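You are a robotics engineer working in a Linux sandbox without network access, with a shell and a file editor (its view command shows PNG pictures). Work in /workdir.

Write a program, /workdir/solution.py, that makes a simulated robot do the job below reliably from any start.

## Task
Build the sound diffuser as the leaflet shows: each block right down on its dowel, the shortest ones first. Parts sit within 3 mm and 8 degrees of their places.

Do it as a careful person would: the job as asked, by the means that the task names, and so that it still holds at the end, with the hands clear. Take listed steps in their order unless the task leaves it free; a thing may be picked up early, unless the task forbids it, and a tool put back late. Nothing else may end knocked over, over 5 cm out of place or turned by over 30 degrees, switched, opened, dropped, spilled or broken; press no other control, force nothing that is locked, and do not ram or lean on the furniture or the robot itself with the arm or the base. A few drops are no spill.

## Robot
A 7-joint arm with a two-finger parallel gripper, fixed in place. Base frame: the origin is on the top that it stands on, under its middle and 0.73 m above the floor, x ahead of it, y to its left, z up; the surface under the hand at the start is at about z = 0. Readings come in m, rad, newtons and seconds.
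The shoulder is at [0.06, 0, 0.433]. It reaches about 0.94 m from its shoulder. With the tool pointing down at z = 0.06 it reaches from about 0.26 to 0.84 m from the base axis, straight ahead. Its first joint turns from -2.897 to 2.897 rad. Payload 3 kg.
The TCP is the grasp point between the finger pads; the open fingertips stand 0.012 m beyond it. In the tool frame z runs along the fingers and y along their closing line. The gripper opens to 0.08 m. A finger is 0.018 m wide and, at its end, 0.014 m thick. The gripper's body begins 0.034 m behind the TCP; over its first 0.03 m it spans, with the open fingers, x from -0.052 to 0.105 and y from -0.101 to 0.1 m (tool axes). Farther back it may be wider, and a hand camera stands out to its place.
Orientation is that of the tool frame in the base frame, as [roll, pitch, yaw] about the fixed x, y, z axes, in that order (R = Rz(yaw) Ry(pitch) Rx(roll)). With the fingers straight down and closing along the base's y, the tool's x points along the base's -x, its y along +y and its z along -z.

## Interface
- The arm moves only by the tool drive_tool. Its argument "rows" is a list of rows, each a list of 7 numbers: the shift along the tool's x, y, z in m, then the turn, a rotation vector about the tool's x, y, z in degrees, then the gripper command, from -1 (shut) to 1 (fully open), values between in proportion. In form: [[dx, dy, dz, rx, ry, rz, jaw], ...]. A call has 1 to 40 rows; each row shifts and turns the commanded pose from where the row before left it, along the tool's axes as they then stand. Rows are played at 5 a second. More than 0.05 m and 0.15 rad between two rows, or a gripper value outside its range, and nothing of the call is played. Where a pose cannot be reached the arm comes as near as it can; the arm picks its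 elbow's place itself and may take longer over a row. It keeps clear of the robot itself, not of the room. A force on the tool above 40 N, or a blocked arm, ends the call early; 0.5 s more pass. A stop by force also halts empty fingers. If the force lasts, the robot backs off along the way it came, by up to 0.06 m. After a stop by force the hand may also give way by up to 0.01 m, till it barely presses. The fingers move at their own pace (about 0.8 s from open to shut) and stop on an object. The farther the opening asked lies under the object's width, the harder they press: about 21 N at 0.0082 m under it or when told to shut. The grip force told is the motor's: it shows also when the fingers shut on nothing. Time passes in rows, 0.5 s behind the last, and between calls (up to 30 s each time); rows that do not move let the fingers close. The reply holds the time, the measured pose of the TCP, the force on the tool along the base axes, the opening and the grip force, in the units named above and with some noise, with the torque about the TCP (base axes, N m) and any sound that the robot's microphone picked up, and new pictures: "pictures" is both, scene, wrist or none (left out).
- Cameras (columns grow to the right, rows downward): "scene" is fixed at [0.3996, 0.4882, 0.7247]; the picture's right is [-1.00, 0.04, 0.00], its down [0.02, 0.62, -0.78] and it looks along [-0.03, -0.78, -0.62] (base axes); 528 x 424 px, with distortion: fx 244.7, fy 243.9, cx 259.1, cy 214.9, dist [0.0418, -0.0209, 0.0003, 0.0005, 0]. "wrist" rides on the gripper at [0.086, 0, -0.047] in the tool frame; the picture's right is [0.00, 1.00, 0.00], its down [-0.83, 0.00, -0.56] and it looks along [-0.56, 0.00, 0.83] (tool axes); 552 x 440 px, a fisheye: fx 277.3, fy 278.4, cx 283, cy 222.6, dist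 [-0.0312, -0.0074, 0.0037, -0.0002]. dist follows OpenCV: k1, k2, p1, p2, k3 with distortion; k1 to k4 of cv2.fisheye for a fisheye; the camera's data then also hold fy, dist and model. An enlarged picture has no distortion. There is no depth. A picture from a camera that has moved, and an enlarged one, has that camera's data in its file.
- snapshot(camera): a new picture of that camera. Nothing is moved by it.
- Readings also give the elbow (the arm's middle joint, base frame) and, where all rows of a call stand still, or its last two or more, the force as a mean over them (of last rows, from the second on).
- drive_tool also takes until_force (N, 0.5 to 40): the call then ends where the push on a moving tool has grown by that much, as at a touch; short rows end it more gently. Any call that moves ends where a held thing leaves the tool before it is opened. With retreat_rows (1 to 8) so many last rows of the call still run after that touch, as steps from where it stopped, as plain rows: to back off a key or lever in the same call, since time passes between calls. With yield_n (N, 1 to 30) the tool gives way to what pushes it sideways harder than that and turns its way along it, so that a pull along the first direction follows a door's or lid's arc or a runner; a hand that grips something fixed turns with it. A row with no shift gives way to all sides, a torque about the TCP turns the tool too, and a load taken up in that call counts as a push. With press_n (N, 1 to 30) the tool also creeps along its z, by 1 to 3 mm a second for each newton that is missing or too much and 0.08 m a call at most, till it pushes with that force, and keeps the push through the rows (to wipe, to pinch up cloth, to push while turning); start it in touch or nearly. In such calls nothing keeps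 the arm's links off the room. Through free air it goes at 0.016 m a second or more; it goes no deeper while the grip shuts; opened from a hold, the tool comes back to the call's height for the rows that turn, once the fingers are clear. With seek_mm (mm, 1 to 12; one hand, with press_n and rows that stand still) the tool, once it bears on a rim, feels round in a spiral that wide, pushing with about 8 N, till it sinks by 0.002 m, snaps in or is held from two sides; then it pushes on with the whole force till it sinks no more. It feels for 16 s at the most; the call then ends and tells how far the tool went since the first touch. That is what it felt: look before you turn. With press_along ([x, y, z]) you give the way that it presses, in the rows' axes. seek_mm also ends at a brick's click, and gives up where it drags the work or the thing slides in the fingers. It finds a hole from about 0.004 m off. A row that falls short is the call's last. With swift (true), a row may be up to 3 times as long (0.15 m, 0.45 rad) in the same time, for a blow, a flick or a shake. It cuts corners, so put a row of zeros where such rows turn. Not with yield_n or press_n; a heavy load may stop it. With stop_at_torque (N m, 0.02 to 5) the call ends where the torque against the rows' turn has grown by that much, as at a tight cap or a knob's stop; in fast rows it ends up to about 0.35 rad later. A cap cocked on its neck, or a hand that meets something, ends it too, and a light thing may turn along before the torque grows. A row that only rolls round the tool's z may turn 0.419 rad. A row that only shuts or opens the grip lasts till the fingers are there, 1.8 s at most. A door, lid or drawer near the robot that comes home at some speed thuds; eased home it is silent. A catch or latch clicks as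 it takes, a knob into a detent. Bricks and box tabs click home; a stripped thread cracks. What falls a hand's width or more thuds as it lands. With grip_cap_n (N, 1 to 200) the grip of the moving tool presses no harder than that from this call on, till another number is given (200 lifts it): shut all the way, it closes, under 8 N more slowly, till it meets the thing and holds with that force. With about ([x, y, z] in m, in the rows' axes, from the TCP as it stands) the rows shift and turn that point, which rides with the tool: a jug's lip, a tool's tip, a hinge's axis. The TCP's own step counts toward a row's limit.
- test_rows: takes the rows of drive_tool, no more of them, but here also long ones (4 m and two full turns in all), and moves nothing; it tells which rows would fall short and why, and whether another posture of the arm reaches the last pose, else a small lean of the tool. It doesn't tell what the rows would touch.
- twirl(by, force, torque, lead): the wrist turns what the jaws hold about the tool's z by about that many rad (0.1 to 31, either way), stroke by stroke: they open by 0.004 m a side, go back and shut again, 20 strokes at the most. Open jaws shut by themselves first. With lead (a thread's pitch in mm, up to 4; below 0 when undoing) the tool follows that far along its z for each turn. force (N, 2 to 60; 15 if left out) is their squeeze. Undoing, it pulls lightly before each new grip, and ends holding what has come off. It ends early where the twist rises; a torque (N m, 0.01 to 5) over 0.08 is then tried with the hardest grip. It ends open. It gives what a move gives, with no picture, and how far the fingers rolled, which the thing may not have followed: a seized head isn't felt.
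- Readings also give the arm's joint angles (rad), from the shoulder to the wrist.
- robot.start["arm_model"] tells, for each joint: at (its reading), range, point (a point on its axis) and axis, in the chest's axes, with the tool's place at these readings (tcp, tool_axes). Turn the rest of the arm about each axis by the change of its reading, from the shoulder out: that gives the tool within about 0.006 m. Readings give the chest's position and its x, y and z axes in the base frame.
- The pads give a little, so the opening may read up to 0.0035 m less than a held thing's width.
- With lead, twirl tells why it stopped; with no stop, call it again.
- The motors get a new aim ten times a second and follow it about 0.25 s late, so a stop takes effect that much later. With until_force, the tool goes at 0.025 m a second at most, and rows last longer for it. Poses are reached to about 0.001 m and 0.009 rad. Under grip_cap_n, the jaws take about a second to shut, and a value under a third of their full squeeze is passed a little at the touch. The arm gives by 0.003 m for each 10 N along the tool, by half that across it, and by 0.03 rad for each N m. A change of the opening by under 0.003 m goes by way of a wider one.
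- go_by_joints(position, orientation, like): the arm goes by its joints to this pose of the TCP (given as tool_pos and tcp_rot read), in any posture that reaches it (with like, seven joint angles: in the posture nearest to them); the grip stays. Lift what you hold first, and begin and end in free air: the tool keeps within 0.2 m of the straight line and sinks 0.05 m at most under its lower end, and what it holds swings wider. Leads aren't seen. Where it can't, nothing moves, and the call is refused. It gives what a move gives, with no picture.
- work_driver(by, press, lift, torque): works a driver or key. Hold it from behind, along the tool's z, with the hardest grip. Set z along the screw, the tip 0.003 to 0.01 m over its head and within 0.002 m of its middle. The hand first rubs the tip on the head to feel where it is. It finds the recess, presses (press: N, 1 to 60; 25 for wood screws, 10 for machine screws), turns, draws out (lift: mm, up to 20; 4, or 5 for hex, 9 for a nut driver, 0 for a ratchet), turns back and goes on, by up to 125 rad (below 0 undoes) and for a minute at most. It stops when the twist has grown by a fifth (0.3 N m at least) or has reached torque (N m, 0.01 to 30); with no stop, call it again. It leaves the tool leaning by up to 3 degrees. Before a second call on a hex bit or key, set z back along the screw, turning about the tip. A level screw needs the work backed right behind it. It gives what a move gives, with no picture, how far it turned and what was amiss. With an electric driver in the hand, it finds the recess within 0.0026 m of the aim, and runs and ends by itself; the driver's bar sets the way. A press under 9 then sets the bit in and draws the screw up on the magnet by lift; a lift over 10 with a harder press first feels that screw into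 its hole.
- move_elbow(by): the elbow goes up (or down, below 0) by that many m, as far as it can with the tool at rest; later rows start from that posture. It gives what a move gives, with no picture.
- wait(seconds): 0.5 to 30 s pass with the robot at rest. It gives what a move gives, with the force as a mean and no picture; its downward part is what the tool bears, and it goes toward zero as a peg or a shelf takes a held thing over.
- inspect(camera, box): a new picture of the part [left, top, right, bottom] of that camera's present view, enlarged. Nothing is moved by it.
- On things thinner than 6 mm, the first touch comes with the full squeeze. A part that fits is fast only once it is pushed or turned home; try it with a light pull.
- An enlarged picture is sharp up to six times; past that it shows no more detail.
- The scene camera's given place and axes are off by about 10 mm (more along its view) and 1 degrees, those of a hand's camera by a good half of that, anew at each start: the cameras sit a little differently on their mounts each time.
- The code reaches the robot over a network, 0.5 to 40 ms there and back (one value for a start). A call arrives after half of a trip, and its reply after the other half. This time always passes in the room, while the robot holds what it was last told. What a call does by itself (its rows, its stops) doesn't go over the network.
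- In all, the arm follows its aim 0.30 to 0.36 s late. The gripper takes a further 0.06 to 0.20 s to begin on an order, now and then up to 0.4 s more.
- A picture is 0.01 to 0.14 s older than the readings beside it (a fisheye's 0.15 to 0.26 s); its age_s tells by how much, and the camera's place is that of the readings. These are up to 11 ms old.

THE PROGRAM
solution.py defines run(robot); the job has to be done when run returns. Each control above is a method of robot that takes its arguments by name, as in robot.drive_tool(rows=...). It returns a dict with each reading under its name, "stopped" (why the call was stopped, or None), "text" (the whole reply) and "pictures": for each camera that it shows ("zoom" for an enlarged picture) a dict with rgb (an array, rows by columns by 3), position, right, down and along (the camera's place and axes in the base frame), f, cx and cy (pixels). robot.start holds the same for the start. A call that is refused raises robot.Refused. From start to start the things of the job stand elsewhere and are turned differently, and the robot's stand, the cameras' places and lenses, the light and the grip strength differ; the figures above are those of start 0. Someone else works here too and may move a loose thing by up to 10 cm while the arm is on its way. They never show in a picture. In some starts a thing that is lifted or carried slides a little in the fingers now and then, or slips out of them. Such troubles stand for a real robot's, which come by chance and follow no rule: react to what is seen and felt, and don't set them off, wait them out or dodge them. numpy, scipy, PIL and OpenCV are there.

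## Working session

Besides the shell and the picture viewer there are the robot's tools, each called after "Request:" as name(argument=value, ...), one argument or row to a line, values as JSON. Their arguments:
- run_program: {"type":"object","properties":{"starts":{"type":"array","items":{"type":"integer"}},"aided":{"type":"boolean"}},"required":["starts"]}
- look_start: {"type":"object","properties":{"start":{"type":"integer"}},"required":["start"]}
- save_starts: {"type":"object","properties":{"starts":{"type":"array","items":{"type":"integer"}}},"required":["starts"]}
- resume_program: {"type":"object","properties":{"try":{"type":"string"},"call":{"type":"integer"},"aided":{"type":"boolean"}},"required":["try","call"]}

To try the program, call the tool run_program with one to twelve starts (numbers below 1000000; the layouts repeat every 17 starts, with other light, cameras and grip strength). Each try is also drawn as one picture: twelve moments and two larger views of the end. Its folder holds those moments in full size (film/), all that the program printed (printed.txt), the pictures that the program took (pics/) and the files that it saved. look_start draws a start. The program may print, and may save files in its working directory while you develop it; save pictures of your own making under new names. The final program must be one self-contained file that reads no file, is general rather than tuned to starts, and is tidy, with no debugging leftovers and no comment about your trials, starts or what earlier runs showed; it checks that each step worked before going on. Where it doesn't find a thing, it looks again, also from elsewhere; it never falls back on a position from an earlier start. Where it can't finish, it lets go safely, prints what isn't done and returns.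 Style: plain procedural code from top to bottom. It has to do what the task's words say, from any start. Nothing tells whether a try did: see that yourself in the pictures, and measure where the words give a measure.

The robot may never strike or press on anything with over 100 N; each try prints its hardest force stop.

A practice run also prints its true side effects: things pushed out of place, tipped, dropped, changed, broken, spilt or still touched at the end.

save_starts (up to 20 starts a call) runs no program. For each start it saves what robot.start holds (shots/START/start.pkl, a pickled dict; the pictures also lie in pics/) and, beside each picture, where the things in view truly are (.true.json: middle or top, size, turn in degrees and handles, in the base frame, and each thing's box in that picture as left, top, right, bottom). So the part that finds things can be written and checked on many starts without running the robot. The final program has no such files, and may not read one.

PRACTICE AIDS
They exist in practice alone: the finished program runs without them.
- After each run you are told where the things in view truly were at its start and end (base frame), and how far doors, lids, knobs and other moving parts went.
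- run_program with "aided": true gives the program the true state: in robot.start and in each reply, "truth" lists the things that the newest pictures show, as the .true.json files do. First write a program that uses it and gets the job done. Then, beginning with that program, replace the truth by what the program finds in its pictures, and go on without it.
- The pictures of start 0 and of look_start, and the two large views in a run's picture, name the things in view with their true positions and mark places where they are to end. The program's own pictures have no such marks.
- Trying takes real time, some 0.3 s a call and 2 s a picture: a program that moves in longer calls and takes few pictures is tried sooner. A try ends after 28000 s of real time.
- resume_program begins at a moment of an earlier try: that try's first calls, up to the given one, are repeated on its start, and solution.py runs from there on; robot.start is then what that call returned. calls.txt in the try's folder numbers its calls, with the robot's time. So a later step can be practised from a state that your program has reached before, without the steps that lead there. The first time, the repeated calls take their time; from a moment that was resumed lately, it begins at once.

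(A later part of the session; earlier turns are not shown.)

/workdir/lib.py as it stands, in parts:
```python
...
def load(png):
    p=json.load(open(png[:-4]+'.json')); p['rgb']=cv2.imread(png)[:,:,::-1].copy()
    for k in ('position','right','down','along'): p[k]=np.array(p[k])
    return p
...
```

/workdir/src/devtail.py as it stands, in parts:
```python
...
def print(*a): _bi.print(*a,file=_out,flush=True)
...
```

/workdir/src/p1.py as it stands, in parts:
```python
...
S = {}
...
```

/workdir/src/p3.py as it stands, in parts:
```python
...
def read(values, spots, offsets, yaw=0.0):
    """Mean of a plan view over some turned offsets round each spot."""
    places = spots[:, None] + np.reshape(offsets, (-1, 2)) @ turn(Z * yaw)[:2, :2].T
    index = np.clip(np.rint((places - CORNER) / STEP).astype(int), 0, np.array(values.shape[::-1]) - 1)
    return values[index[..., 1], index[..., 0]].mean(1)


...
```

Request:
run_program(
  starts=[0,2,3,4,7,8],
  aided=true,
)

```text
start 0: the program ran to its end; ended at 1120 s after 464 calls; force stops 0; side effects: dif brown3 is still touched; picture: runs/020_start0/film.png
truly, at the start (base frame, m): cream diffuser block middle [0.322, 0.075, 0.024], turned -132.0 degrees; cream diffuser block middle [0.272, 0.024, 0.024], turned -136.0 degrees; cream diffuser block middle [0.221, -0.027, 0.024], turned -138.0 degrees; teal diffuser block middle [0.371, 0.027, 0.037], turned -139.0 degrees; teal diffuser block middle [0.32, -0.024, 0.037], turned -130.0 degrees; teal diffuser block middle [0.269, -0.075, 0.037], turned -133.0 degrees; teal diffuser block middle [0.419, -0.021, 0.037], turned -137.0 degrees; orange diffuser block middle [-0.109, -0.361, 0.049], turned -139.0 degrees; orange diffuser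 block middle [-0.049, -0.297, 0.049], turned -132.0 degrees; orange diffuser block middle [0.001, -0.246, 0.049], turned -140.0 degrees; orange diffuser block middle [-0.052, -0.396, 0.049], turned -137.0 degrees; brown diffuser block middle [-0.001, -0.345, 0.062], turned -134.0 degrees; brown diffuser block middle [0.049, -0.294, 0.062], turned -137.0 degrees; brown diffuser block middle [-0.004, -0.444, 0.062], turned -137.0 degrees; brown diffuser block middle [0.047, -0.393, 0.062], turned -137.0 degrees; sliding door middle [0.324, -0.368, 0.311], slid to 0.97 (shut 0.0, open 0.97)
truly, at the end (base frame, m): cream diffuser block middle [0.306, 0.333, 0.033], turned -134.0 degrees; cream diffuser block middle [0.25, 0.22, 0.033], turned -45.0 degrees; cream diffuser block middle [0.306, 0.22, 0.033], turned -134.0 degrees; teal diffuser block middle [0.334, 0.305, 0.046], turned -44.0 degrees; teal diffuser block middle [0.334, 0.249, 0.046], turned -135.0 degrees; teal diffuser block middle [0.307, 0.164, 0.046], turned -44.0 degrees; teal diffuser block middle [0.249, 0.277, 0.046], turned -45.0 degrees; orange diffuser block middle [0.278, 0.305, 0.058], turned -43.0 degrees; orange diffuser block middle [0.278, 0.248, 0.058], turned 45.0 degrees; orange diffuser block middle [0.278, 0.192, 0.058], turned -44.0 degrees; orange diffuser block middle [0.391, 0.249, 0.058], turned 46.0 degrees; brown diffuser block middle [-0.001, -0.345, 0.062], turned -134.0 degrees; brown diffuser block middle [0.049, -0.294, 0.062], turned -137.0 degrees; brown diffuser block middle [0.389, 0.047, 0.111], turned 75.0 degrees; brown diffuser block middle [0.047, -0.393, 0.062], turned -137.0 degrees; diffuser leaflet middle [0.452, -0.129, 0.148], turned -135.0 degrees
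truly, parts that move: sliding door slides from 0 (shut) to 970 (open) mm: 970 at the start, 970 to 970 on the way, 970 at the end
END #465 t=1119 built 11 cpu 354

start 2: the program ran to its end; ended at 992 s after 473 calls; force stops 0; side effects: none; picture: runs/020_start2/film.png
truly, at the start (base frame, m): cream diffuser block middle [0.322, 0.075, 0.024], turned -132.0 degrees; cream diffuser block middle [0.272, 0.024, 0.024], turned -136.0 degrees; cream diffuser block middle [0.221, -0.027, 0.024], turned -138.0 degrees; teal diffuser block middle [0.398, 0.043, 0.037], turned 138.0 degrees; teal diffuser block middle [0.32, -0.024, 0.037], turned -130.0 degrees; teal diffuser block middle [0.269, -0.075, 0.037], turned -133.0 degrees; teal diffuser block middle [0.445, 0.006, 0.037], turned -112.0 degrees; orange diffuser block middle [-0.1, -0.348, 0.049], turned -138.0 degrees; orange diffuser block middle [-0.049, -0.297, 0.049], turned -132.0 degrees; orange diffuser block middle [0.001, -0.246, 0.049], turned -140.0 degrees; orange diffuser block middle [-0.052, -0.396, 0.049], turned -137.0 degrees; brown diffuser block middle [-0.001, -0.345, 0.062], turned -134.0 degrees; brown diffuser block middle [0.05, -0.294, 0.062], turned -137.0 degrees; brown diffuser block middle [-0.021, -0.451, 0.062], turned -171.0 degrees; brown diffuser block middle [0.047, -0.393, 0.062], turned -137.0 degrees; sliding door middle [0.325, -0.368, 0.311], slid to 0.97 (shut 0.0, open 0.97)
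truly, at the end (base frame, m): cream diffuser block middle [0.383, 0.255, 0.033], turned -136.0 degrees; cream diffuser block middle [0.272, 0.315, 0.033], turned -47.0 degrees; cream diffuser block middle [0.27, 0.258, 0.033], turned 133.0 degrees; teal diffuser block middle [0.328, 0.313, 0.046], turned 134.0 degrees; teal diffuser block middle [0.298, 0.229, 0.046], turned -137.0 degrees; teal diffuser block middle [0.214, 0.26, 0.046], turned -47.0 degrees; teal diffuser block middle [0.354, 0.228, 0.046], turned -46.0 degrees; orange diffuser block middle [0.356, 0.284, 0.058], turned 44.0 degrees; orange diffuser block middle [0.299, 0.286, 0.058], turned 43.0 degrees; orange diffuser block middle [0.243, 0.287, 0.058], turned -46.0 degrees; orange diffuser block middle [0.296, 0.172, 0.058], turned -137.0 degrees; brown diffuser block middle [0.325, 0.2, 0.071], turned 44.0 degrees; brown diffuser block middle [0.242, 0.23, 0.071], turned -47.0 degrees; brown diffuser block middle [0.301, 0.342, 0.071], turned -46.0 degrees; brown diffuser block middle [0.327, 0.257, 0.071], turned 44.0 degrees; diffuser back plate middle [0.298, 0.257, 0.017], turned -46.0 degrees
truly, parts that move: sliding door slides from 0 (shut) to 970 (open) mm: 970 at the start, 970 to 970 on the way, 970 at the end
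END #473 t=992 built 15 cpu 75

start 3: the program ran to its end; ended at 997 s after 475 calls; force stops 0; side effects: none; picture: runs/020_start3/film.png
truly, at the start (base frame, m): cream diffuser block middle [0.322, 0.075, 0.024], turned -132.0 degrees; cream diffuser block middle [0.272, 0.024, 0.024], turned -136.0 degrees; cream diffuser block middle [0.221, -0.027, 0.024], turned -138.0 degrees; teal diffuser block middle [0.356, 0.016, 0.037], turned 138.0 degrees; teal diffuser block middle [0.32, -0.024, 0.037], turned -130.0 degrees; teal diffuser block middle [0.269, -0.075, 0.037], turned -133.0 degrees; teal diffuser block middle [0.419, -0.021, 0.037], turned -137.0 degrees; orange diffuser block middle [-0.049, -0.297, 0.049], turned -132.0 degrees; orange diffuser block middle [0.001, -0.246, 0.049], turned -140.0 degrees; orange diffuser block middle [-0.052, -0.396, 0.049], turned -137.0 degrees; brown diffuser block middle [-0.001, -0.345, 0.062], turned -134.0 degrees; brown diffuser block middle [0.049, -0.294, 0.062], turned -137.0 degrees; brown diffuser block middle [-0.004, -0.444, 0.062], turned -137.0 degrees; brown diffuser block middle [0.047, -0.393, 0.062], turned -137.0 degrees; diffuser leaflet middle [0.46, -0.118, 0.148], turned -135.0 degrees; iron heat dial middle [0.781, 0.315, 0.169], turned to 0.0 degrees (shut 0.0, open 270.0)
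truly, at the end (base frame, m): cream diffuser block middle [0.392, 0.251, 0.033], turned -135.0 degrees; cream diffuser block middle [0.281, 0.311, 0.033], turned -46.0 degrees; cream diffuser block middle [0.279, 0.254, 0.033], turned 134.0 degrees; teal diffuser block middle [0.364, 0.224, 0.046], turned 135.0 degrees; teal diffuser block middle [0.307, 0.225, 0.046], turned -137.0 degrees; teal diffuser block middle [0.223, 0.256, 0.046], turned -46.0 degrees; teal diffuser block middle [0.338, 0.309, 0.046], turned -46.0 degrees; orange diffuser block middle [0.365, 0.28, 0.058], turned 44.0 degrees; orange diffuser block middle [0.309, 0.282, 0.058], turned 44.0 degrees; orange diffuser block middle [0.252, 0.283, 0.058], turned -47.0 degrees; orange diffuser block middle [0.305, 0.169, 0.058], turned 44.0 degrees; brown diffuser block middle [0.334, 0.196, 0.071], turned 42.0 degrees; brown diffuser block middle [0.25, 0.227, 0.071], turned -47.0 degrees; brown diffuser block middle [0.31, 0.338, 0.071], turned 42.0 degrees; brown diffuser block middle [0.336, 0.252, 0.071], turned -46.0 degrees; diffuser back plate middle [0.307, 0.253, 0.017], turned -47.0 degrees
truly, parts that move: iron heat dial turns from 0 (shut) to 270 (open) degrees: 0 at the start, 0 to 0 on the way, 0 at the end; sliding door slides from 0 (shut) to 970 (open) mm: 970 at the start, 970 to 970 on the way, 970 at the end
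END #475 t=997 built 15 cpu 74

start 4: the program ran to its end; ended at 1075 s after 499 calls; force stops 0; side effects: none; picture: runs/020_start4/film.png
truly, at the start (base frame, m): cream diffuser block middle [0.322, 0.075, 0.024], turned -132.0 degrees; cream diffuser block middle [0.272, 0.024, 0.024], turned -136.0 degrees; cream diffuser block middle [0.221, -0.027, 0.024], turned -138.0 degrees; teal diffuser block middle [0.371, 0.027, 0.037], turned -139.0 degrees; teal diffuser block middle [0.332, -0.028, 0.037], turned -8.0 degrees; teal diffuser block middle [0.269, -0.075, 0.037], turned -133.0 degrees; teal diffuser block middle [0.419, -0.021, 0.037], turned -137.0 degrees; orange diffuser block middle [-0.049, -0.297, 0.049], turned -132.0 degrees; orange diffuser block middle [0.001, -0.246, 0.049], turned -140.0 degrees; orange diffuser block middle [-0.052, -0.396, 0.049], turned -137.0 degrees; brown diffuser block middle [-0.001, -0.345, 0.062], turned -134.0 degrees; brown diffuser block middle [0.05, -0.294, 0.062], turned -137.0 degrees; brown diffuser block middle [-0.004, -0.444, 0.062], turned -137.0 degrees; brown diffuser block middle [0.047, -0.393, 0.062], turned -137.0 degrees; sliding door middle [0.325, -0.368, 0.311], slid to 0.97 (shut 0.0, open 0.97); diffuser leaflet middle [0.46, -0.118, 0.148], turned -135.0 degrees
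truly, at the end (base frame, m): cream diffuser block middle [0.385, 0.261, 0.033], turned -134.0 degrees; cream diffuser block middle [0.272, 0.318, 0.033], turned -46.0 degrees; cream diffuser block middle [0.272, 0.262, 0.033], turned 135.0 degrees; teal diffuser block middle [0.356, 0.233, 0.046], turned -136.0 degrees; teal diffuser block middle [0.3, 0.233, 0.046], turned 45.0 degrees; teal diffuser block middle [0.215, 0.262, 0.046], turned -46.0 degrees; teal diffuser block middle [0.329, 0.318, 0.046], turned -44.0 degrees; orange diffuser block middle [0.357, 0.29, 0.058], turned 44.0 degrees; orange diffuser block middle [0.3, 0.29, 0.058], turned 45.0 degrees; orange diffuser block middle [0.244, 0.29, 0.058], turned -46.0 degrees; orange diffuser block middle [0.299, 0.177, 0.058], turned -136.0 degrees; brown diffuser block middle [0.328, 0.204, 0.071], turned 43.0 degrees; brown diffuser block middle [0.243, 0.233, 0.071], turned -46.0 degrees; brown diffuser block middle [0.301, 0.347, 0.071], turned 44.0 degrees; brown diffuser block middle [0.328, 0.262, 0.071], turned 45.0 degrees; diffuser back plate middle [0.3, 0.261, 0.017], turned -45.0 degrees
truly, parts that move: sliding door slides from 0 (shut) to 970 (open) mm: 970 at the start, 970 to 970 on the way, 970 at the end
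END #499 t=1075 built 15 cpu 77

start 7: the program ran to its end; ended at 1071 s after 497 calls; force stops 0; side effects: none; picture: runs/020_start7/film.png
truly, at the start (base frame, m): cream diffuser block middle [0.322, 0.075, 0.024], turned -132.0 degrees; cream diffuser block middle [0.272, 0.024, 0.024], turned -136.0 degrees; cream diffuser block middle [0.221, -0.027, 0.024], turned -138.0 degrees; teal diffuser block middle [0.371, 0.027, 0.037], turned -139.0 degrees; teal diffuser block middle [0.32, -0.024, 0.037], turned -130.0 degrees; teal diffuser block middle [0.269, -0.075, 0.037], turned -133.0 degrees; teal diffuser block middle [0.419, -0.021, 0.037], turned -137.0 degrees; orange diffuser block middle [-0.049, -0.297, 0.049], turned -132.0 degrees; orange diffuser block middle [0.001, -0.246, 0.049], turned -140.0 degrees; orange diffuser block middle [-0.052, -0.396, 0.049], turned -137.0 degrees; brown diffuser block middle [-0.001, -0.345, 0.062], turned -134.0 degrees; brown diffuser block middle [0.05, -0.294, 0.062], turned -137.0 degrees; brown diffuser block middle [-0.059, -0.472, 0.062], turned -27.0 degrees; brown diffuser block middle [0.047, -0.393, 0.062], turned -137.0 degrees; diffuser leaflet middle [0.46, -0.118, 0.148], turned -135.0 degrees; iron heat dial middle [0.781, 0.315, 0.169], turned to 0.0 degrees (shut 0.0, open 270.0)
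truly, at the end (base frame, m): cream diffuser block middle [0.384, 0.247, 0.033], turned -138.0 degrees; cream diffuser block middle [0.275, 0.311, 0.033], turned -49.0 degrees; cream diffuser block middle [0.271, 0.255, 0.033], turned 130.0 degrees; teal diffuser block middle [0.354, 0.22, 0.046], turned -138.0 degrees; teal diffuser block middle [0.297, 0.224, 0.046], turned -139.0 degrees; teal diffuser block middle [0.214, 0.258, 0.046], turned -48.0 degrees; teal diffuser block middle [0.331, 0.307, 0.046], turned -48.0 degrees; orange diffuser block middle [0.357, 0.277, 0.058], turned 42.0 degrees; orange diffuser block middle [0.245, 0.284, 0.058], turned 42.0 degrees; orange diffuser block middle [0.294, 0.168, 0.058], turned -49.0 degrees; orange diffuser block middle [0.301, 0.281, 0.058], turned 42.0 degrees; brown diffuser block middle [0.324, 0.194, 0.071], turned 42.0 degrees; brown diffuser block middle [0.241, 0.227, 0.071], turned -50.0 degrees; brown diffuser block middle [0.305, 0.337, 0.071], turned 133.0 degrees; brown diffuser block middle [0.327, 0.25, 0.071], turned -48.0 degrees; diffuser back plate middle [0.299, 0.252, 0.017], turned -49.0 degrees
truly, parts that move: iron heat dial turns from 0 (shut) to 270 (open) degrees: 0 at the start, 0 to 0 on the way, 0 at the end; sliding door slides from 0 (shut) to 970 (open) mm: 970 at the start, 970 to 970 on the way, 970 at the end
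END #497 t=1071 built 15 cpu 69

start 8: the program ran to its end; ended at 1162 s after 548 calls; force stops 0; side effects: none; picture: runs/020_start8/film.png
truly, at the start (base frame, m): cream diffuser block middle [0.322, 0.075, 0.024], turned -132.0 degrees; cream diffuser block middle [0.272, 0.024, 0.024], turned -136.0 degrees; cream diffuser block middle [0.221, -0.027, 0.024], turned -138.0 degrees; teal diffuser block middle [0.371, 0.027, 0.037], turned -139.0 degrees; teal diffuser block middle [0.339, -0.024, 0.037], turned 21.0 degrees; teal diffuser block middle [0.269, -0.075, 0.037], turned -133.0 degrees; teal diffuser block middle [0.429, 0.003, 0.037], turned 113.0 degrees; orange diffuser block middle [-0.049, -0.297, 0.049], turned -132.0 degrees; orange diffuser block middle [0.001, -0.246, 0.049], turned -140.0 degrees; orange diffuser block middle [-0.052, -0.396, 0.049], turned -137.0 degrees; brown diffuser block middle [-0.001, -0.345, 0.062], turned -134.0 degrees; brown diffuser block middle [0.05, -0.294, 0.062], turned -137.0 degrees; brown diffuser block middle [-0.004, -0.444, 0.062], turned -137.0 degrees; brown diffuser block middle [0.047, -0.393, 0.062], turned -137.0 degrees; diffuser leaflet middle [0.46, -0.118, 0.148], turned -135.0 degrees; sliding door middle [0.325, -0.368, 0.311], slid to 0.97 (shut 0.0, open 0.97)
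truly, at the end (base frame, m): cream diffuser block middle [0.381, 0.251, 0.033], turned -142.0 degrees; cream diffuser block middle [0.273, 0.316, 0.033], turned -49.0 degrees; cream diffuser block middle [0.269, 0.26, 0.033], turned 131.0 degrees; teal diffuser block middle [0.351, 0.225, 0.046], turned 130.0 degrees; teal diffuser block middle [0.295, 0.229, 0.046], turned 40.0 degrees; teal diffuser block middle [0.213, 0.264, 0.046], turned -48.0 degrees; teal diffuser block middle [0.33, 0.311, 0.046], turned 131.0 degrees; orange diffuser block middle [0.356, 0.281, 0.058], turned 40.0 degrees; orange diffuser block middle [0.29, 0.173, 0.058], turned -48.0 degrees; orange diffuser block middle [0.299, 0.285, 0.058], turned -51.0 degrees; orange diffuser block middle [0.243, 0.29, 0.058], turned 41.0 degrees; brown diffuser block middle [0.229, -0.332, 0.019], turned -51.0 degrees; brown diffuser block middle [0.321, 0.199, 0.071], turned 41.0 degrees; brown diffuser block middle [0.304, 0.342, 0.071], turned 40.0 degrees; brown diffuser block middle [0.325, 0.255, 0.071], turned -49.0 degrees; diffuser back plate middle [0.297, 0.258, 0.017], turned -50.0 degrees
truly, parts that move: sliding door slides from 0 (shut) to 970 (open) mm: 970 at the start, 970 to 970 on the way, 970 at the end
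END #548 t=1162 built 14 cpu 309
```

```bash
cd /workdir; for s in 0 2 3 4 7 8; do echo "== $s"; grep -E "Setback|REFUSED|STOCK|forget|route|CAPPED|Trace|Done|Not done" runs/020_start$s/dev.txt | cut -c1-230 | head -16; done; grep -h -A1 "SEEK" runs/020_start*/dev.txt | grep -v '^--' | cut -c1-170 | head -24; grep -h -B1 SEEK runs/020_start*/dev.txt | head -3 | cut -c1-400
```

```text
== 0
  route 8
  forget teal [0.333, 0.249, 0.045]
Setback: the teal block does not sit on its dowel.
#201 t=374 STOCK 15 [('teal', [0.333, 0.249, 0.045], 'up 1.00 agrees 0.82', 'err [-0.  -0.3 -0.5] yaw -0.0 tilt 0/0.0')]
  route 8
#348 REFUSED go_by_joints it found no way there; nothing moved [-0.99  0.06  0.06  2.9  -0.01  0.63 -0.03] [-1.04  0.55  1.89  2.95 -0.98  0.7   0.49]
  route None
  route None
  route None
  route None
Setback: no clear route was found.
#373 REFUSED go_by_joints it found no way there; nothing moved [-0.81  0.04  0.13  2.95 -0.01  0.67  0.76] [-0.88  0.59  1.7   2.92 -0.99  0.53  0.84]
  route None
  route None
  route None
  route None
== 2
  forget cream [0.386, 0.248, 0.033]
Setback: the cream block does not sit on its dowel.
#98 t=187 STOCK 15 [('cream', [0.386, 0.248, 0.033], 'up 1.00 agrees 0.80', 'err [ 0.1 -0.3 -0. ] yaw 0.5 tilt 0/0.0')]
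  forget teal [0.331, 0.31, 0.045]
Setback: the teal block does not sit on its dowel.
#167 t=333 STOCK 15 [('teal', [0.33, 0.31, 0.045], 'up 1.00 agrees 0.72', 'err [ 0.4 -0.9 -0.5] yaw 0.5 tilt 0/0.0')]
  forget teal [0.298, 0.229, 0.045]
Setback: the teal block does not sit on its dowel.
#216 t=435 STOCK 15 [('teal', [0.298, 0.228, 0.045], 'up 1.00 agrees 0.81', 'err [ 0.4 -0.1 -0.5] yaw 0.0 tilt 0/0.0')]
#334 REFUSED go_by_joints it found no way there; nothing moved [-0.93 -0.14 -0.02  3.   -0.    0.77 -0.7 ] [-1.13  0.33  1.42  2.94 -1.14  0.35 -0.93]
#337 REFUSED go_by_joints it found no way there; nothing moved [-0.73  0.17  1.2   2.87 -0.44  0.26 -0.98] [-1.13  0.33  1.42  2.94 -1.14  0.35 -0.93]
#338 REFUSED go_by_joints it found no way there; nothing moved [-0.73  0.17  1.2   2.87 -0.44  0.26 -0.98] [-1.12  0.32  1.43  2.94 -1.13  0.36 -2.49]
#339 REFUSED go_by_joints it found no way there; nothing moved [-0.73  0.17  1.2   2.87 -0.44  0.26 -0.98] [-1.12  0.32  1.43  2.94 -1.13  0.36 -2.49]
#340 REFUSED go_by_joints it found no way there; nothing moved [-0.73  0.17  1.2   2.87 -0.44  0.26 -0.98] [-1.13  0.31  1.43  2.95 -1.15  0.33  0.66]
  route 9
Done: every block sits on its dowel.
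== 3
  forget teal [0.363, 0.221, 0.045]
Setback: the teal block does not sit on its dowel.
#181 t=340 STOCK 15 [('teal', [0.361, 0.22, 0.045], 'up 1.00 agrees 0.73', 'err [-0.6  0.3 -0.5] yaw -1.4 tilt 0/0.0')]
  forget teal [0.223, 0.253, 0.045]
Setback: the teal block does not sit on its dowel.
#232 t=445 STOCK 15 [('teal', [0.222, 0.253, 0.045], 'up 1.00 agrees 0.74', 'err [-0.2 -0.1 -0.5] yaw -0.1 tilt 0/0.0')]
  forget orange [0.251, 0.284, 0.058]
Setback: the orange block does not sit on its dowel.
#321 t=636 STOCK 15 [('orange', [0.25, 0.283, 0.058], 'up 1.00 agrees 0.82', 'err [ 0.4  0.3 -0. ] yaw 0.7 tilt 0/0.0')]
#337 REFUSED go_by_joints it found no way there; nothing moved [-1.61  0.04 -0.06  2.9   0.    0.62  0.32] [-1.19  0.35  1.47  2.93 -1.11  0.38  0.58]
#339 REFUSED go_by_joints it found no way there; nothing moved [-1.42 -0.02  0.08  2.94 -0.26  0.64  0.18] [-1.24  0.15  1.65  2.95 -0.61  0.12  0.28]
#340 REFUSED go_by_joints it found no way there; nothing moved [-1.42 -0.02  0.08  2.94 -0.26  0.64  0.18] [-1.19 -0.06  0.    2.99  0.    0.67 -2.1 ]
#343 REFUSED go_by_joints it found no way there; nothing moved [-0.34 -0.05  0.03  2.94  0.01  0.6  -1.7 ] [-0.41  0.01  0.99  2.93 -0.7   0.21 -2.55]
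Done: every block sits on its dowel.
== 4
  forget teal [0.356, 0.229, 0.045]
Setback: the teal block does not sit on its dowel.
#180 t=352 STOCK 15 [('teal', [0.354, 0.229, 0.045], 'up 1.00 agrees 0.70', 'err [-0.6  0.1 -0.5] yaw 2.3 tilt 0/0.0')]
  forget teal [0.298, 0.231, 0.045]
Setback: the teal block does not sit on its dowel.
#211 t=427 STOCK 15 [('teal', [0.298, 0.231, 0.045], 'up 1.00 agrees 0.74', 'err [-0.4 -0.1 -0.5] yaw 0.1 tilt 0/0.0')]
  route 9
  forget orange [0.354, 0.291, 0.058]
Setback: the orange block does not sit on its dowel.
#272 t=551 STOCK 15 [('orange', [0.354, 0.291, 0.058], 'up 1.00 agrees 0.78', 'err [ 0.1  0.6 -0. ] yaw 0.6 tilt 0/0.0')]
  route 8
  forget orange [0.301, 0.29, 0.058]
Setback: the orange block does not sit on its dowel.
#311 t=642 STOCK 15 [('orange', [0.3, 0.29, 0.058], 'up 1.00 agrees 0.85', 'err [-0.7 -0.1 -0. ] yaw 0.2 tilt 0/0.0')]
#353 REFUSED go_by_joints it found no way there; nothing moved [-0.78  0.22  1.22  2.81 -0.85  0.46 -0.81] [-1.04  0.33  1.36  2.92 -1.15  0.36 -0.93]
#354 REFUSED go_by_joints it found no way there; nothing moved [-0.78  0.22  1.22  2.81 -0.85  0.46 -0.81] [-1.04  0.33  1.36  2.92 -1.15  0.36 -0.93]
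== 7
  forget cream [0.388, 0.249, 0.033]
Setback: the cream block does not sit on its dowel.
#101 t=184 STOCK 15 [('cream', [0.388, 0.249, 0.033], 'up 1.00 agrees 0.85', 'err [-0.5  0.2 -0. ] yaw -0.6 tilt 0/0.0')]
  forget teal [0.335, 0.31, 0.045]
Setback: the teal block does not sit on its dowel.
#172 t=335 STOCK 15 [('teal', [0.335, 0.309, 0.045], 'up 1.00 agrees 0.85', 'err [-0.4  0.2 -0.5] yaw 0.1 tilt 0/0.0')]
Setback: the teal part slipped out of the fingers.
#210 t=398 STOCK 15 [('teal', [0.318, -0.025, 0.036], 'up 1.00 agrees 0.83', 'err [ 0.1  0.8 -0.5] yaw 0.9 tilt 0/0.0')]
  forget teal [0.216, 0.257, 0.045]
Setback: the teal block does not sit on its dowel.
#261 t=523 STOCK 15 [('teal', [0.217, 0.257, 0.045], 'up 1.00 agrees 0.88', 'err [ 0.9  0.1 -0.5] yaw -0.2 tilt 0/0.0')]
  forget orange [0.299, 0.281, 0.058]
Setback: the orange block does not sit on its dowel.
#329 t=680 STOCK 15 [('orange', [0.299, 0.282, 0.058], 'up 1.00 agrees 0.79', 'err [ 0.3  0.6 -0. ] yaw -0.1 tilt 0/0.0')]
  route 9
Done: every block sits on its dowel.
== 8
  forget cream [0.386, 0.247, 0.033]
Setback: the cream block does not sit on its dowel.
#102 t=194 STOCK 15 [('cream', [0.386, 0.246, 0.033], 'up 1.00 agrees 0.86', 'err [0.3 0.  0. ] yaw -2.1 tilt 0/0.0')]
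  forget teal [0.332, 0.306, 0.046]
Setback: the teal block does not sit on its dowel.
#171 t=339 STOCK 15 [('teal', [0.332, 0.306, 0.046], 'up 1.00 agrees 0.73', 'err [-0.3 -0.7 -0.5] yaw -1.4 tilt 0/0.0')]
Setback: the teal part slipped out of the fingers.
#190 t=378 STOCK 15 [('teal', [0.359, 0.216, 0.053], 'up 0.98 agrees 0.69', 'err [ 1.1 -0.  -0. ] yaw 0.2 tilt 12/11.3')]
  forget teal [0.219, 0.254, 0.045]
Setback: the teal block does not sit on its dowel.
#261 t=525 STOCK 15 [('teal', [0.218, 0.254, 0.045], 'up 1.00 agrees 0.75', 'err [ 0.  -0.1 -0.5] yaw -1.5 tilt 0/0.0')]
  route 8
  forget orange [0.357, 0.279, 0.058]
Setback: the orange block does not sit on its dowel.
#299 t=609 STOCK 15 [('orange', [0.357, 0.278, 0.058], 'up 1.00 agrees 0.88', 'err [ 0.1 -0.5 -0. ] yaw 0.0 tilt 0/0.0')]
  forget brown [0.047, -0.393, 0.062]
  #187 SEEK z=0.0667 [-5.1, 0.2, 7.3] t=18.3 moved [  0.8   3.3 -12.7]
  lowered True above 0.7 entry 55 off [0.72 2.92]
  #246 SEEK z=0.0888 [2.1, 3.0, 6.4] t=18.1 moved [ 0.2 -1.3 -8.2]
  lowered True above -0.6 entry 55 off [ 0.06 -0.66]
  #298 SEEK z=0.0907 [2.5, 4.6, 7.6] t=19.4 moved [  0.5  -1.5 -14.1]
  lowered True above -0.4 entry 80 off [ 0.92 -0.92]
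  #327 SEEK z=0.0896 [-2.0, 3.1, 5.6] t=18.9 moved [  0.9  -0.6 -13.5]
  lowered True above -0.5 entry 55 off [ 0.84 -0.85]
  #84 SEEK z=0.0475 [0.3, -4.9, 9.4] t=18.5 moved [ -3.    1.4 -12.7]
  lowered True above 0.7 entry 15 off [-2.61  1.9 ]
  #133 SEEK z=0.0472 [-0.3, -1.4, 0.6] t=3.0 moved [  0.1   0.9 -12.9]
  lowered True above 0.7 entry 30 off [-0.06  1.39]
  #153 SEEK z=0.0666 [-4.1, -1.3, 7.1] t=18.3 moved [  0.5   3.9 -12.2]
  lowered True above 0.9 entry 30 off [0.68 3.85]
  #202 SEEK z=0.0676 [-1.2, -5.4, 11.2] t=18.5 moved [ -1.8   2.2 -12.3]
  lowered True above 1.0 entry 55 off [-2.17  2.13]
  #259 SEEK z=0.0984 [0.7, -0.4, 1.0] t=3.0 moved [  0.   -0.5 -13.3]
  lowered True above 0.8 entry 55 off [0.47 0.2 ]
  #288 SEEK z=0.0965 [5.7, -0.9, 6.5] t=19.4 moved [ -1.2  -1.3 -13.2]
  lowered True above 0.1 entry 80 off [-1.68 -1.73]
  #314 SEEK z=0.0925 [0.5, -0.1, 0.8] t=3.0 moved [  0.2   0.1 -12.8]
  lowered True above 1.0 entry 80 off [0.28 0.1 ]
  #382 SEEK z=0.1165 [-0.5, 5.4, 5.8] t=18.1 moved [ 0.1 -0.6 -8. ]
  lowered True above 0.7 entry 80 off [ 0.38 -1.86]
  #187 drive_tool z=0.0667 w=0.0378 F=[-5.1, 0.2, 7.3]:  [('the tool went since the first touch', [0.0007, 0.0032, -0.0002])]
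  #187 SEEK z=0.0667 [-5.1, 0.2, 7.3] t=18.3 moved [  0.8   3.3 -12.7]
--
```

View /workdir/runs/020_start2/film.png

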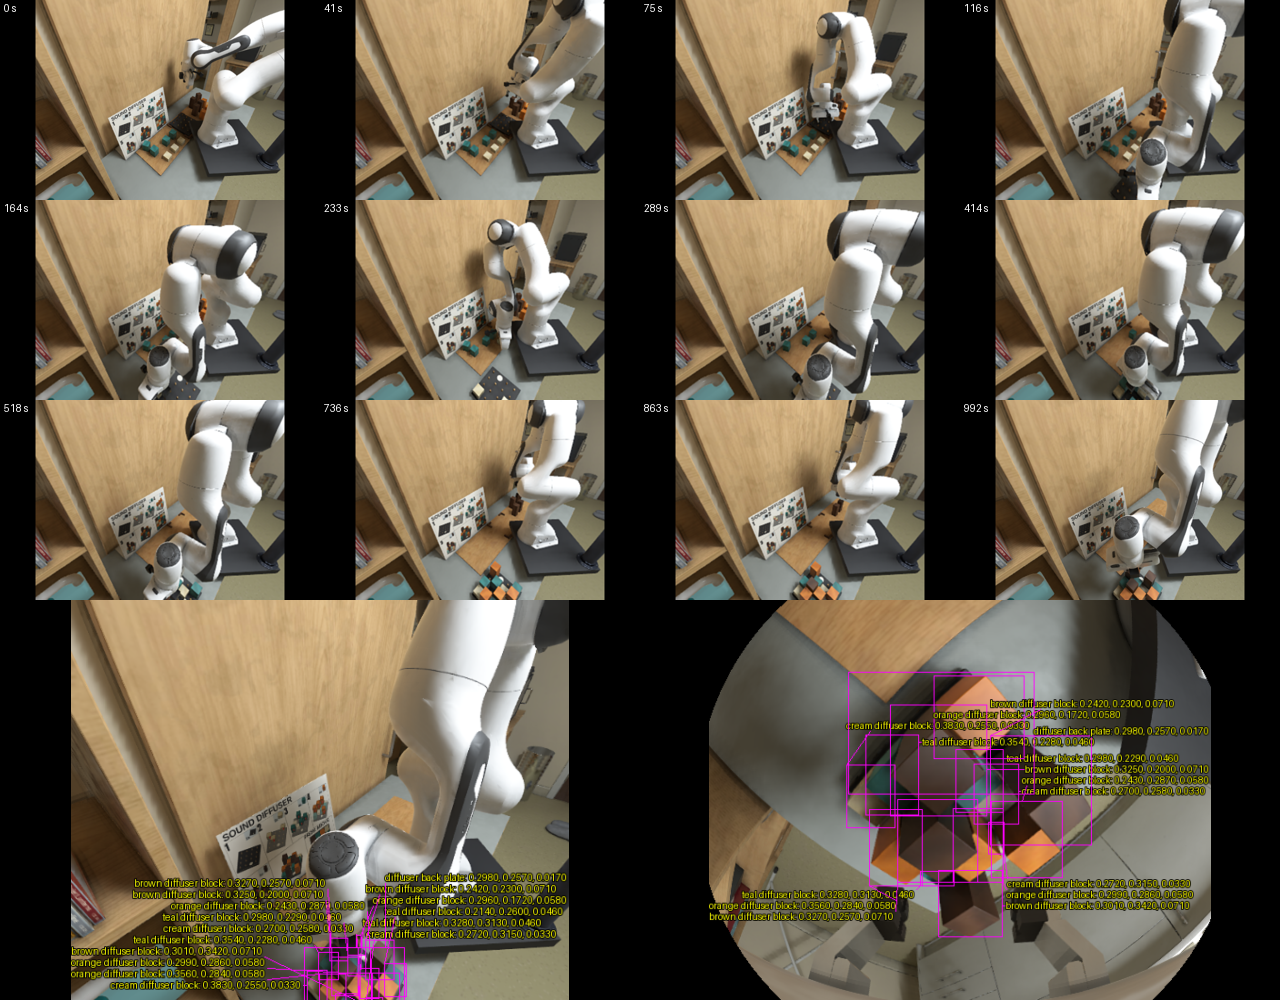

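```bash
cd /workdir && cat > t35.py <<'E'
PARTS=['p1','p2','p3','p4','p5','p6']
exec(open('dev.py').read())
rows=[]
for s in (1,2):
    out,S0=pickle.load(open(f'runs/019_start{s}/probe.pkl','rb')); S.clear(); S.update(S0)
    rows+=[(o['res'],*o['q'][1:6], *(np.array(o['got'])[[3,4]] if o['res'] else (0,0))) for o in out]
r=np.array(rows); r=r[r[:,4]<-0.25]; r=r[np.argsort(r[:,4])]
print(' | '.join('%d j3 %.1f j4 %.2f j5 %.2f j6 %.1f got %.2f %.2f'%(x[0],*x[2:]) for x in r if x[0]))
E
python t35.py; grep -h REFUSED runs/020_start*/dev.txt | cut -c1-4,62- | awk '!s[$0]++' | cut -c1-120 | head -40
```

```text
1 j3 -1.1 j4 3.01 j5 -1.07 j6 1.8 got 3.02 -1.01 | 1 j3 -1.2 j4 3.01 j5 -1.07 j6 1.2 got 3.01 -1.06 | 1 j3 -1.1 j4 3.01 j5 -1.01 j6 1.2 got 3.00 -1.00 | 1 j3 -1.2 j4 3.01 j5 -1.00 j6 1.0 got 3.01 -0.98 | 1 j3 -1.2 j4 3.01 j5 -0.99 j6 1.4 got 3.00 -0.99 | 1 j3 -1.2 j4 3.01 j5 -0.98 j6 1.5 got 3.01 -0.98 | 1 j3 -1.0 j4 3.01 j5 -0.98 j6 1.6 got 3.01 -0.97 | 1 j3 -1.0 j4 3.01 j5 -0.94 j6 1.0 got 3.00 -0.95 | 1 j3 -1.1 j4 3.01 j5 -0.92 j6 1.3 got 3.01 -0.87 | 1 j3 -1.1 j4 3.01 j5 -0.91 j6 1.8 got 3.01 -0.89 | 1 j3 -1.2 j4 3.01 j5 -0.89 j6 1.4 got 3.00 -0.93 | 1 j3 -1.0 j4 3.01 j5 -0.88 j6 1.5 got 3.01 -0.87 | 1 j3 0.3 j4 3.01 j5 -0.88 j6 0.2 got 3.01 -0.83 | 1 j3 -1.2 j4 3.01 j5 -0.87 j6 1.0 got 3.01 -0.86 | 1 j3 -1.0 j4 3.01 j5 -0.83 j6 1.4 got 3.01 -0.80 | 1 j3 -1.0 j4 3.01 j5 -0.82 j6 1.3 got 3.01 -0.83 | 1 j3 -1.0 j4 3.01 j5 -0.82 j6 1.0 got 3.01 -0.79 | 1 j3 -1.0 j4 3.01 j5 -0.81 j6 0.9 got 3.01 -0.76 | 1 j3 -1.1 j4 3.01 j5 -0.81 j6 1.3 got 3.01 -0.80 | 1 j3 -1.1 j4 3.01 j5 -0.80 j6 1.4 got 3.00 -0.85 | 1 j3 -1.1 j4 3.01 j5 -0.79 j6 1.5 got 3.00 -0.81 | 1 j3 -0.9 j4 3.01 j5 -0.79 j6 1.4 got 3.00 -0.79 | 1 j3 -1.0 j4 3.01 j5 -0.78 j6 0.8 got 3.01 -0.77 | 1 j3 -1.0 j4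 3.01 j5 -0.78 j6 0.9 got 3.01 -0.76 | 1 j3 -1.2 j4 3.01 j5 -0.75 j6 1.3 got 3.01 -0.70 | 1 j3 -1.0 j4 3.01 j5 -0.73 j6 1.2 got 3.01 -0.70 | 1 j3 -2.3 j4 2.87 j5 -0.73 j6 0.4 got 2.86 -0.75 | 1 j3 -0.8 j4 3.01 j5 -0.71 j6 1.2 got 3.00 -0.73 | 1 j3 -1.1 j4 3.01 j5 -0.70 j6 1.2 got 3.01 -0.70 | 1 j3 0.2 j4 3.01 j5 -0.65 j6 0.2 got 3.00 -0.69 | 1 j3 -1.0 j4 3.01 j5 -0.62 j6 1.4 got 3.01 -0.59 | 1 j3 -2.2 j4 2.83 j5 -0.61 j6 0.6 got 2.82 -0.68 | 1 j3 -1.6 j4 3.01 j5 -0.59 j6 0.7 got 3.00 -0.62 | 1 j3 0.0 j4 3.01 j5 -0.53 j6 0.1 got 3.00 -0.56 | 1 j3 -2.2 j4 2.76 j5 -0.52 j6 0.7 got 2.76 -0.54 | 1 j3 -1.8 j4 2.94 j5 -0.45 j6 0.8 got 2.90 -0.77 | 1 j3 -1.7 j4 2.91 j5 -0.36 j6 0.8 got 2.91 -0.41 | 1 j3 -0.9 j4 2.79 j5 -0.32 j6 1.1 got 2.79 -0.31 | 1 j3 -0.6 j4 2.95 j5 -0.31 j6 1.3 got 2.95 -0.33 | 1 j3 0.3 j4 2.97 j5 -0.30 j6 0.4 got 2.96 -0.31 | 1 j3 -0.6 j4 3.01 j5 -0.29 j6 0.9 got 3.00 -0.29 | 1 j3 -0.4 j4 3.01 j5 -0.28 j6 1.0 got 3.00 -0.30
#348d [-0.99  0.06  0.06  2.9  -0.01  0.63 -0.03] [-1.04  0.55  1.89  2.95 -0.98  0.7   0.49]
#373d [-0.81  0.04  0.13  2.95 -0.01  0.67  0.76] [-0.88  0.59  1.7   2.92 -0.99  0.53  0.84]
#395d [-0.65  0.08  0.    2.93 -0.    0.62 -0.16] [-0.81  0.56  1.82  2.8  -0.76  0.85  0.35]
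#419d [-0.61  0.15  0.59  2.77 -0.2   0.49 -3.62] [-1.01  0.73  1.83  2.91 -0.93  0.89 -2.7 ]
#422d [-0.95  0.51  1.79  2.71 -0.65  0.83 -1.53] [-1.12  0.55  1.81  2.96 -1.08  0.62 -0.64]
#423d [-0.95  0.51  1.79  2.71 -0.65  0.83 -1.53] [-1.12  0.55  1.81  2.96 -1.08  0.62 -0.64]
#424d [-0.95  0.51  1.79  2.71 -0.65  0.83 -1.53] [-1.12  0.55  1.8   2.96 -1.07  0.62  0.92]
#426d [-0.69  0.56  1.6   2.57 -0.68  0.89 -2.  ] [-0.04 -0.27  0.97  2.64  0.12  0.83 -2.37]
#447d [ 0.07  0.12  0.02  2.82  0.    0.5  -2.53] [-1.27  0.57  1.92  2.92 -0.84  0.79 -1.88]
#464d [ 0.45  0.13 -0.23  2.9   0.27  0.12  1.79] [-0.2  -0.15  0.35  3.    0.1   0.65  2.05]
#334d [-0.93 -0.14 -0.02  3.   -0.    0.77 -0.7 ] [-1.13  0.33  1.42  2.94 -1.14  0.35 -0.93]
#337d [-0.73  0.17  1.2   2.87 -0.44  0.26 -0.98] [-1.13  0.33  1.42  2.94 -1.14  0.35 -0.93]
#338d [-0.73  0.17  1.2   2.87 -0.44  0.26 -0.98] [-1.12  0.32  1.43  2.94 -1.13  0.36 -2.49]
#339d [-0.73  0.17  1.2   2.87 -0.44  0.26 -0.98] [-1.12  0.32  1.43  2.94 -1.13  0.36 -2.49]
#340d [-0.73  0.17  1.2   2.87 -0.44  0.26 -0.98] [-1.13  0.31  1.43  2.95 -1.15  0.33  0.66]
#337d [-1.61  0.04 -0.06  2.9   0.    0.62  0.32] [-1.19  0.35  1.47  2.93 -1.11  0.38  0.58]
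#339d [-1.42 -0.02  0.08  2.94 -0.26  0.64  0.18] [-1.24  0.15  1.65  2.95 -0.61  0.12  0.28]
#340d [-1.42 -0.02  0.08  2.94 -0.26  0.64  0.18] [-1.19 -0.06  0.    2.99  0.    0.67 -2.1 ]
#343d [-0.34 -0.05  0.03  2.94  0.01  0.6  -1.7 ] [-0.41  0.01  0.99  2.93 -0.7   0.21 -2.55]
#353d [-0.78  0.22  1.22  2.81 -0.85  0.46 -0.81] [-1.04  0.33  1.36  2.92 -1.15  0.36 -0.93]
#354d [-0.78  0.22  1.22  2.81 -0.85  0.46 -0.81] [-1.04  0.33  1.36  2.92 -1.15  0.36 -0.93]
#355d [-0.78  0.22  1.22  2.81 -0.85  0.46 -0.81] [-1.04  0.34  1.36  2.92 -1.15  0.36  0.64]
#356d [-0.78  0.22  1.22  2.81 -0.85  0.46 -0.81] [-1.04  0.34  1.36  2.92 -1.15  0.36  0.64]
#357d [-0.78  0.22  1.22  2.81 -0.85  0.46 -0.81] [-1.05  0.33  1.36  2.92 -1.16  0.35 -2.5 ]
#412d [ 0.58  0.62 -0.59  2.75 -0.19  0.75 -0.34] [ 0.03  0.13  0.37  2.83  0.98  0.66 -2.82]
```

```bash
cd /workdir && awk '/^#37[3-9] |^#38[0-9] /{f=1} f' runs/020_start0/dev.txt | grep -v -E "route None|hole|before grip" | cut -c1-210 | head -60; echo; echo ==== 8;  awk '/forget brown/{f=1} f' runs/020_start8/dev.txt | grep -v -E "route None|hole|before grip| held | plate |lowered|let go|in hand" | cut -c1-250 | head -50
```

```text
#373 REFUSED go_by_joints it found no way there; nothing moved [-0.81  0.04  0.13  2.95 -0.01  0.67  0.76] [-0.88  0.59  1.7   2.92 -0.99  0.53  0.84]
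Setback: no clear route was found.
#374 t=824 SET DOWN [-0.162, -0.265, 0.052]
  held [ 1.22  0.4  45.35] agrees 0.84 err [ 0.5 -0.3  0.6] yaw 0.1 tilt 0/0.1
  #381 drive_tool z=0.0988 w=0.0377 F=[-0.1, -0.8, -0.2]: stopped in row 13: touch 
  let go #381 t=836 bottom 0.9
#383 t=840 PICK brown [-0.163, -0.265, 0.052] head 15 lean 0 w 38/58 rise 0.05 cost 0.0 [-2.3  0.2  0.   2.9 -0.   0.1  0.6]
  in hand [-0.48  0.25 46.1 ] w 0.0376
#391 t=854 SEAT (0, 0)
#395 REFUSED go_by_joints it found no way there; nothing moved [-0.65  0.08  0.    2.93 -0.    0.62 -0.16] [-0.81  0.56  1.82  2.8  -0.76  0.85  0.35]
Setback: no clear route was found.
#396 t=904 SET DOWN [-0.162, -0.265, 0.052]
  held [-0.46  0.17 45.14] agrees 0.95 err [ 0.1 -0.2  0.6] yaw 0.0 tilt 0/0.3
  #402 drive_tool z=0.0985 w=0.0376 F=[0.4, -0.6, -1.2]: stopped in row 14: touch 
  let go #402 t=916 bottom 0.9
#404 t=919 PICK brown [-0.163, -0.265, 0.052] head -135 lean 0 w 38/58 rise 0.05 cost 0.0 [-2.3  0.2  0.   2.9 -0.   0.1 -3.1]
  in hand [-0.43 -0.48 43.8 ] w 0.0377
#412 t=937 SEAT (0, 0)
  route 8
#419 REFUSED go_by_joints it found no way there; nothing moved [-0.61  0.15  0.59  2.77 -0.2   0.49 -3.62] [-1.01  0.73  1.83  2.91 -0.93  0.89 -2.7 ]
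#422 REFUSED go_by_joints it found no way there; nothing moved [-0.95  0.51  1.79  2.71 -0.65  0.83 -1.53] [-1.12  0.55  1.81  2.96 -1.08  0.62 -0.64]
#423 REFUSED go_by_joints it found no way there; nothing moved [-0.95  0.51  1.79  2.71 -0.65  0.83 -1.53] [-1.12  0.55  1.81  2.96 -1.08  0.62 -0.64]
#424 REFUSED go_by_joints it found no way there; nothing moved [-0.95  0.51  1.79  2.71 -0.65  0.83 -1.53] [-1.12  0.55  1.8   2.96 -1.07  0.62  0.92]
Setback: no clear route was found.
#424 t=981 SET DOWN [0.495, 0.153, 0.052]
#426 REFUSED go_by_joints it found no way there; nothing moved [-0.69  0.56  1.6   2.57 -0.68  0.89 -2.  ] [-0.04 -0.27  0.97  2.64  0.12  0.83 -2.37]
  held [-0.32  0.03 42.87] agrees 0.94 err [ 0.1 -0.4  0.9] yaw 0.1 tilt 0/0.4
  #435 drive_tool z=0.0962 w=0.0377 F=[0.7, -0.3, 0.1]: stopped in row 15: touch 
  let go #435 t=1031 bottom 0.8
#437 t=1035 PICK brown [0.496, 0.152, 0.052] head -45 lean 0 w 38/58 rise 0.05 cost 0.0 [ 0.3  0.4  0.   2.5  0.   0.3 -2. ]
  in hand [-0.65 -0.25 46.5 ] w 0.0377
#445 t=1048 SEAT (0, 0)
#447 REFUSED go_by_joints it found no way there; nothing moved [ 0.07  0.12  0.02  2.82  0.    0.5  -2.53] [-1.27  0.57  1.92  2.92 -0.84  0.79 -1.88]
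Setback: no clear route was found.
#448 t=1086 SET DOWN [0.389, 0.046, 0.062]
  held [ 0.05  0.04 45.58] agrees 0.87 err [0.5 0.1 0.6] yaw -0.4 tilt 0/0.4
  #453 drive_tool z=0.1080 w=0.0377 F=[-0.1, 1.3, 0.0]: stopped in row 13: touch 
  let go #453 t=1095 bottom 9.9
#455 t=1099 PICK brown [0.389, 0.047, 0.062] head 75 lean 0 w 38/58 rise 0.05 cost 0.5 [ 0.1  0.1  0.   2.9 -0.   0.1  2. ]
  in hand [-0.16  0.26 45.5 ] w 0.0377
#463 t=1119 SEAT (0, 0)
#464 REFUSED go_by_joints it found no way there; nothing moved [ 0.45  0.13 -0.23  2.9   0.27  0.12  1.79] [-0.2  -0.15  0.35  3.    0.1   0.65  2.05]
Setback: no clear route was found.
CAPPED
END #465 t=1119

==== 8
  forget brown [0.047, -0.393, 0.062]
Setback: a block is no longer where it was.
#316 t=642 STOCK 15 [('brown', [0.047, -0.393, 0.062], 'up 1.00 agrees 0.76', 'err [-0.4 -0.1 -0.5] yaw -0.0 tilt 0/0.0')]
#316 t=642 PICK orange [-0.049, -0.296, 0.049] head 137 lean 0 w 38/58 rise 0.05 cost 1.2 [-1.9  0.2  0.   2.9  0.   0.  -1.2]
#324 t=660 SEAT (1, 1)
  #329 posture off by 0.73 [-0.18  0.08 -0.01  2.96  0.    0.65 -0.6 ] [-0.91  0.09  0.05  2.96 -0.01  0.46 -0.36]
Setback: the orange part slipped out of the fingers.
#342 t=688 STOCK 15 [('orange', [0.234, -0.106, 0.028], 'up 0.00 agrees 0.73', 'err [ 1.1  0.5 -0. ] yaw -39.2 tilt 90/90.0')]
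#342 t=688 PICK orange [0.002, -0.244, 0.049] head 130 lean 0 w 38/58 rise 0.05 cost 2.3 [-2.1  0.2 -0.1  2.9 -1.5 -0.   0.2]
#350 t=706 SEAT (1, 1)
  #361 drive_tool z=0.1044 w=0.0376 F=[-1.1, -1.5, -0.2]: stopped in row 7: touch 
  #362 drive_tool z=0.0914 w=0.0376 F=[3.5, -1.7, 7.3]:  [('the tool went since the first touch', [-0.0028, 0.0002, 0.0])]
  #362 SEEK z=0.0914 [3.5, -1.7, 7.3] t=18.7 moved [ -2.6   1.2 -13. ]
#366 t=754 PICK orange [-0.052, -0.395, 0.049] head 134 lean 0 w 38/45 rise 0.06 cost 2.9 [-1.8  0.3  0.   2.7  0.   0.2 -1. ]
#376 t=775 SEAT (2, 0)
  #386 drive_tool z=0.1095 w=0.0376 F=[1.2, -0.9, -0.9]: stopped in row 8: touch 
  #387 drive_tool z=0.0972 w=0.0376 F=[-4.7, -1.3, 8.6]:  [('the tool went since the first touch', [0.0005, 0.0023, -0.0002])]
  #387 SEEK z=0.0972 [-4.7, -1.3, 8.6] t=18.7 moved [  0.7   2.8 -12.3]
  forget orange [0.242, 0.287, 0.058]
Setback: the orange block does not sit on its dowel.
#401 t=840 STOCK 15 [('orange', [0.242, 0.287, 0.058], 'up 1.00 agrees 0.87', 'err [ 0.4 -0.2 -0. ] yaw -0.9 tilt 0/0.0')]
#401 t=840 PICK orange [0.234, -0.106, 0.028] head -120 lean 55 w 38/58 rise 0.05 cost 4.2 [ 1.3  0.9 -0.7  2.9  0.2  0.5 -0.8]
#410 t=857 SEAT (3, 3)
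#412 REFUSED go_by_joints it found no way there; nothing moved [ 0.58  0.62 -0.59  2.75 -0.19  0.75 -0.34] [ 0.03  0.13  0.37  2.83  0.98  0.66 -2.82]
  #420 drive_tool z=0.0890 w=0.0379 F=[0.8, -0.4, -1.2]: stopped in row 11: touch 
  #421 drive_tool z=0.0787 w=0.0379 F=[-6.1, -3.9, 10.9]:  [('the tool went since the first touch', [-0.0003, 0.0023, 0.0])]
  #421 SEEK z=0.0787 [-6.1, -3.9, 10.9] t=18.9 moved [  0.    2.4 -10.3]
  forget orange [0.29, 0.174, 0.058]
Setback: the orange block does not sit on its dowel.
#435 t=920 STOCK 15 [('orange', [0.29, 0.173, 0.058], 'up 1.00 agrees 0.77', 'err [ 0.4 -0.3 -0. ] yaw -2.0 tilt 0/0.0')]
#435 t=920 PICK brown [-0.005, -0.444, 0.062] head 42 lean 0 w 38/58 rise 0.05 cost 0.0 [-1.7  0.3  0.   2.6  0.   0.3  0.7]
#445 t=941 SEAT (0, 0)
  #450 posture off by 0.85 [ 0.36  0.01 -0.    2.88  0.    0.41 -0.03] [-0.5   0.01  0.85  2.88 -0.02  0.4  -0.02]
  #458 drive_tool z=0.1158 w=0.0378 F=[0.3, -0.1, -0.2]: stopped in row 20: touch 
#462 t=976 PICK brown [0.047, -0.393, 0.062] head 133 lean 0 w 38/58 rise 0.05 cost 0.0 [-1.6  0.2  0.   2.7  0.   0.2 -0.8]
#473 t=998 SEAT (1, 2)
  #483 drive_tool z=0.1162 w=0.0375 F=[-0.3, -0.4, 0.6]: stopped in row 18: touch 
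#487 t=1027 PICK brown [-0.001, -0.345, 0.062] head 47 lean 0 w 38/58 rise 0.05 cost 0.0 [-1.7  0.1  0.   2.9  0.   0.1  0.6]
#497 t=1046 SEAT (2, 3)
Setback: the brown part slipped out of the fingers.
#507 t=1064 STOCK 15 [('brown', [0.229, -0.334, 0.019], 'up -0.00 agrees 0.81', 'err [ 0.1 -1.5  0. ] yaw -0.5 tilt 90/90.0')]
#507 t=1064 PICK brown [0.05, -0.294, 0.062] head 43 lean 10 w 38/58 rise 0.05 cost 1.0 [-1.5  0.1 -0.   2.9  0.5  0.3  0.4]
Setback: the brown part slipped out of the fingers.
#525 t=1098 STOCK 15 [('brown', [0.049, -0.296, 0.062], 'up 1.00 agrees 0.79', 'err [ 0.   0.5 -0.5] yaw -0.8 tilt 0/0.0')]
#525 t=1098 PICK brown [0.049, -0.296, 0.062] head 41 lean 10 w 38/58 rise 0.05 cost 1.0 [-1.5  0.1 -0.   2.9  0.5  0.3  0.4]
#533 t=1112 SEAT (2, 3)
  #543 drive_tool z=0.1180 w=0.0378 F=[-0.4, -0.1, 0.5]: stopped in row 20: touch 
Setback: no block can be gripped.
Setback: no block can be gripped.
Setback: no block can be gripped.
```

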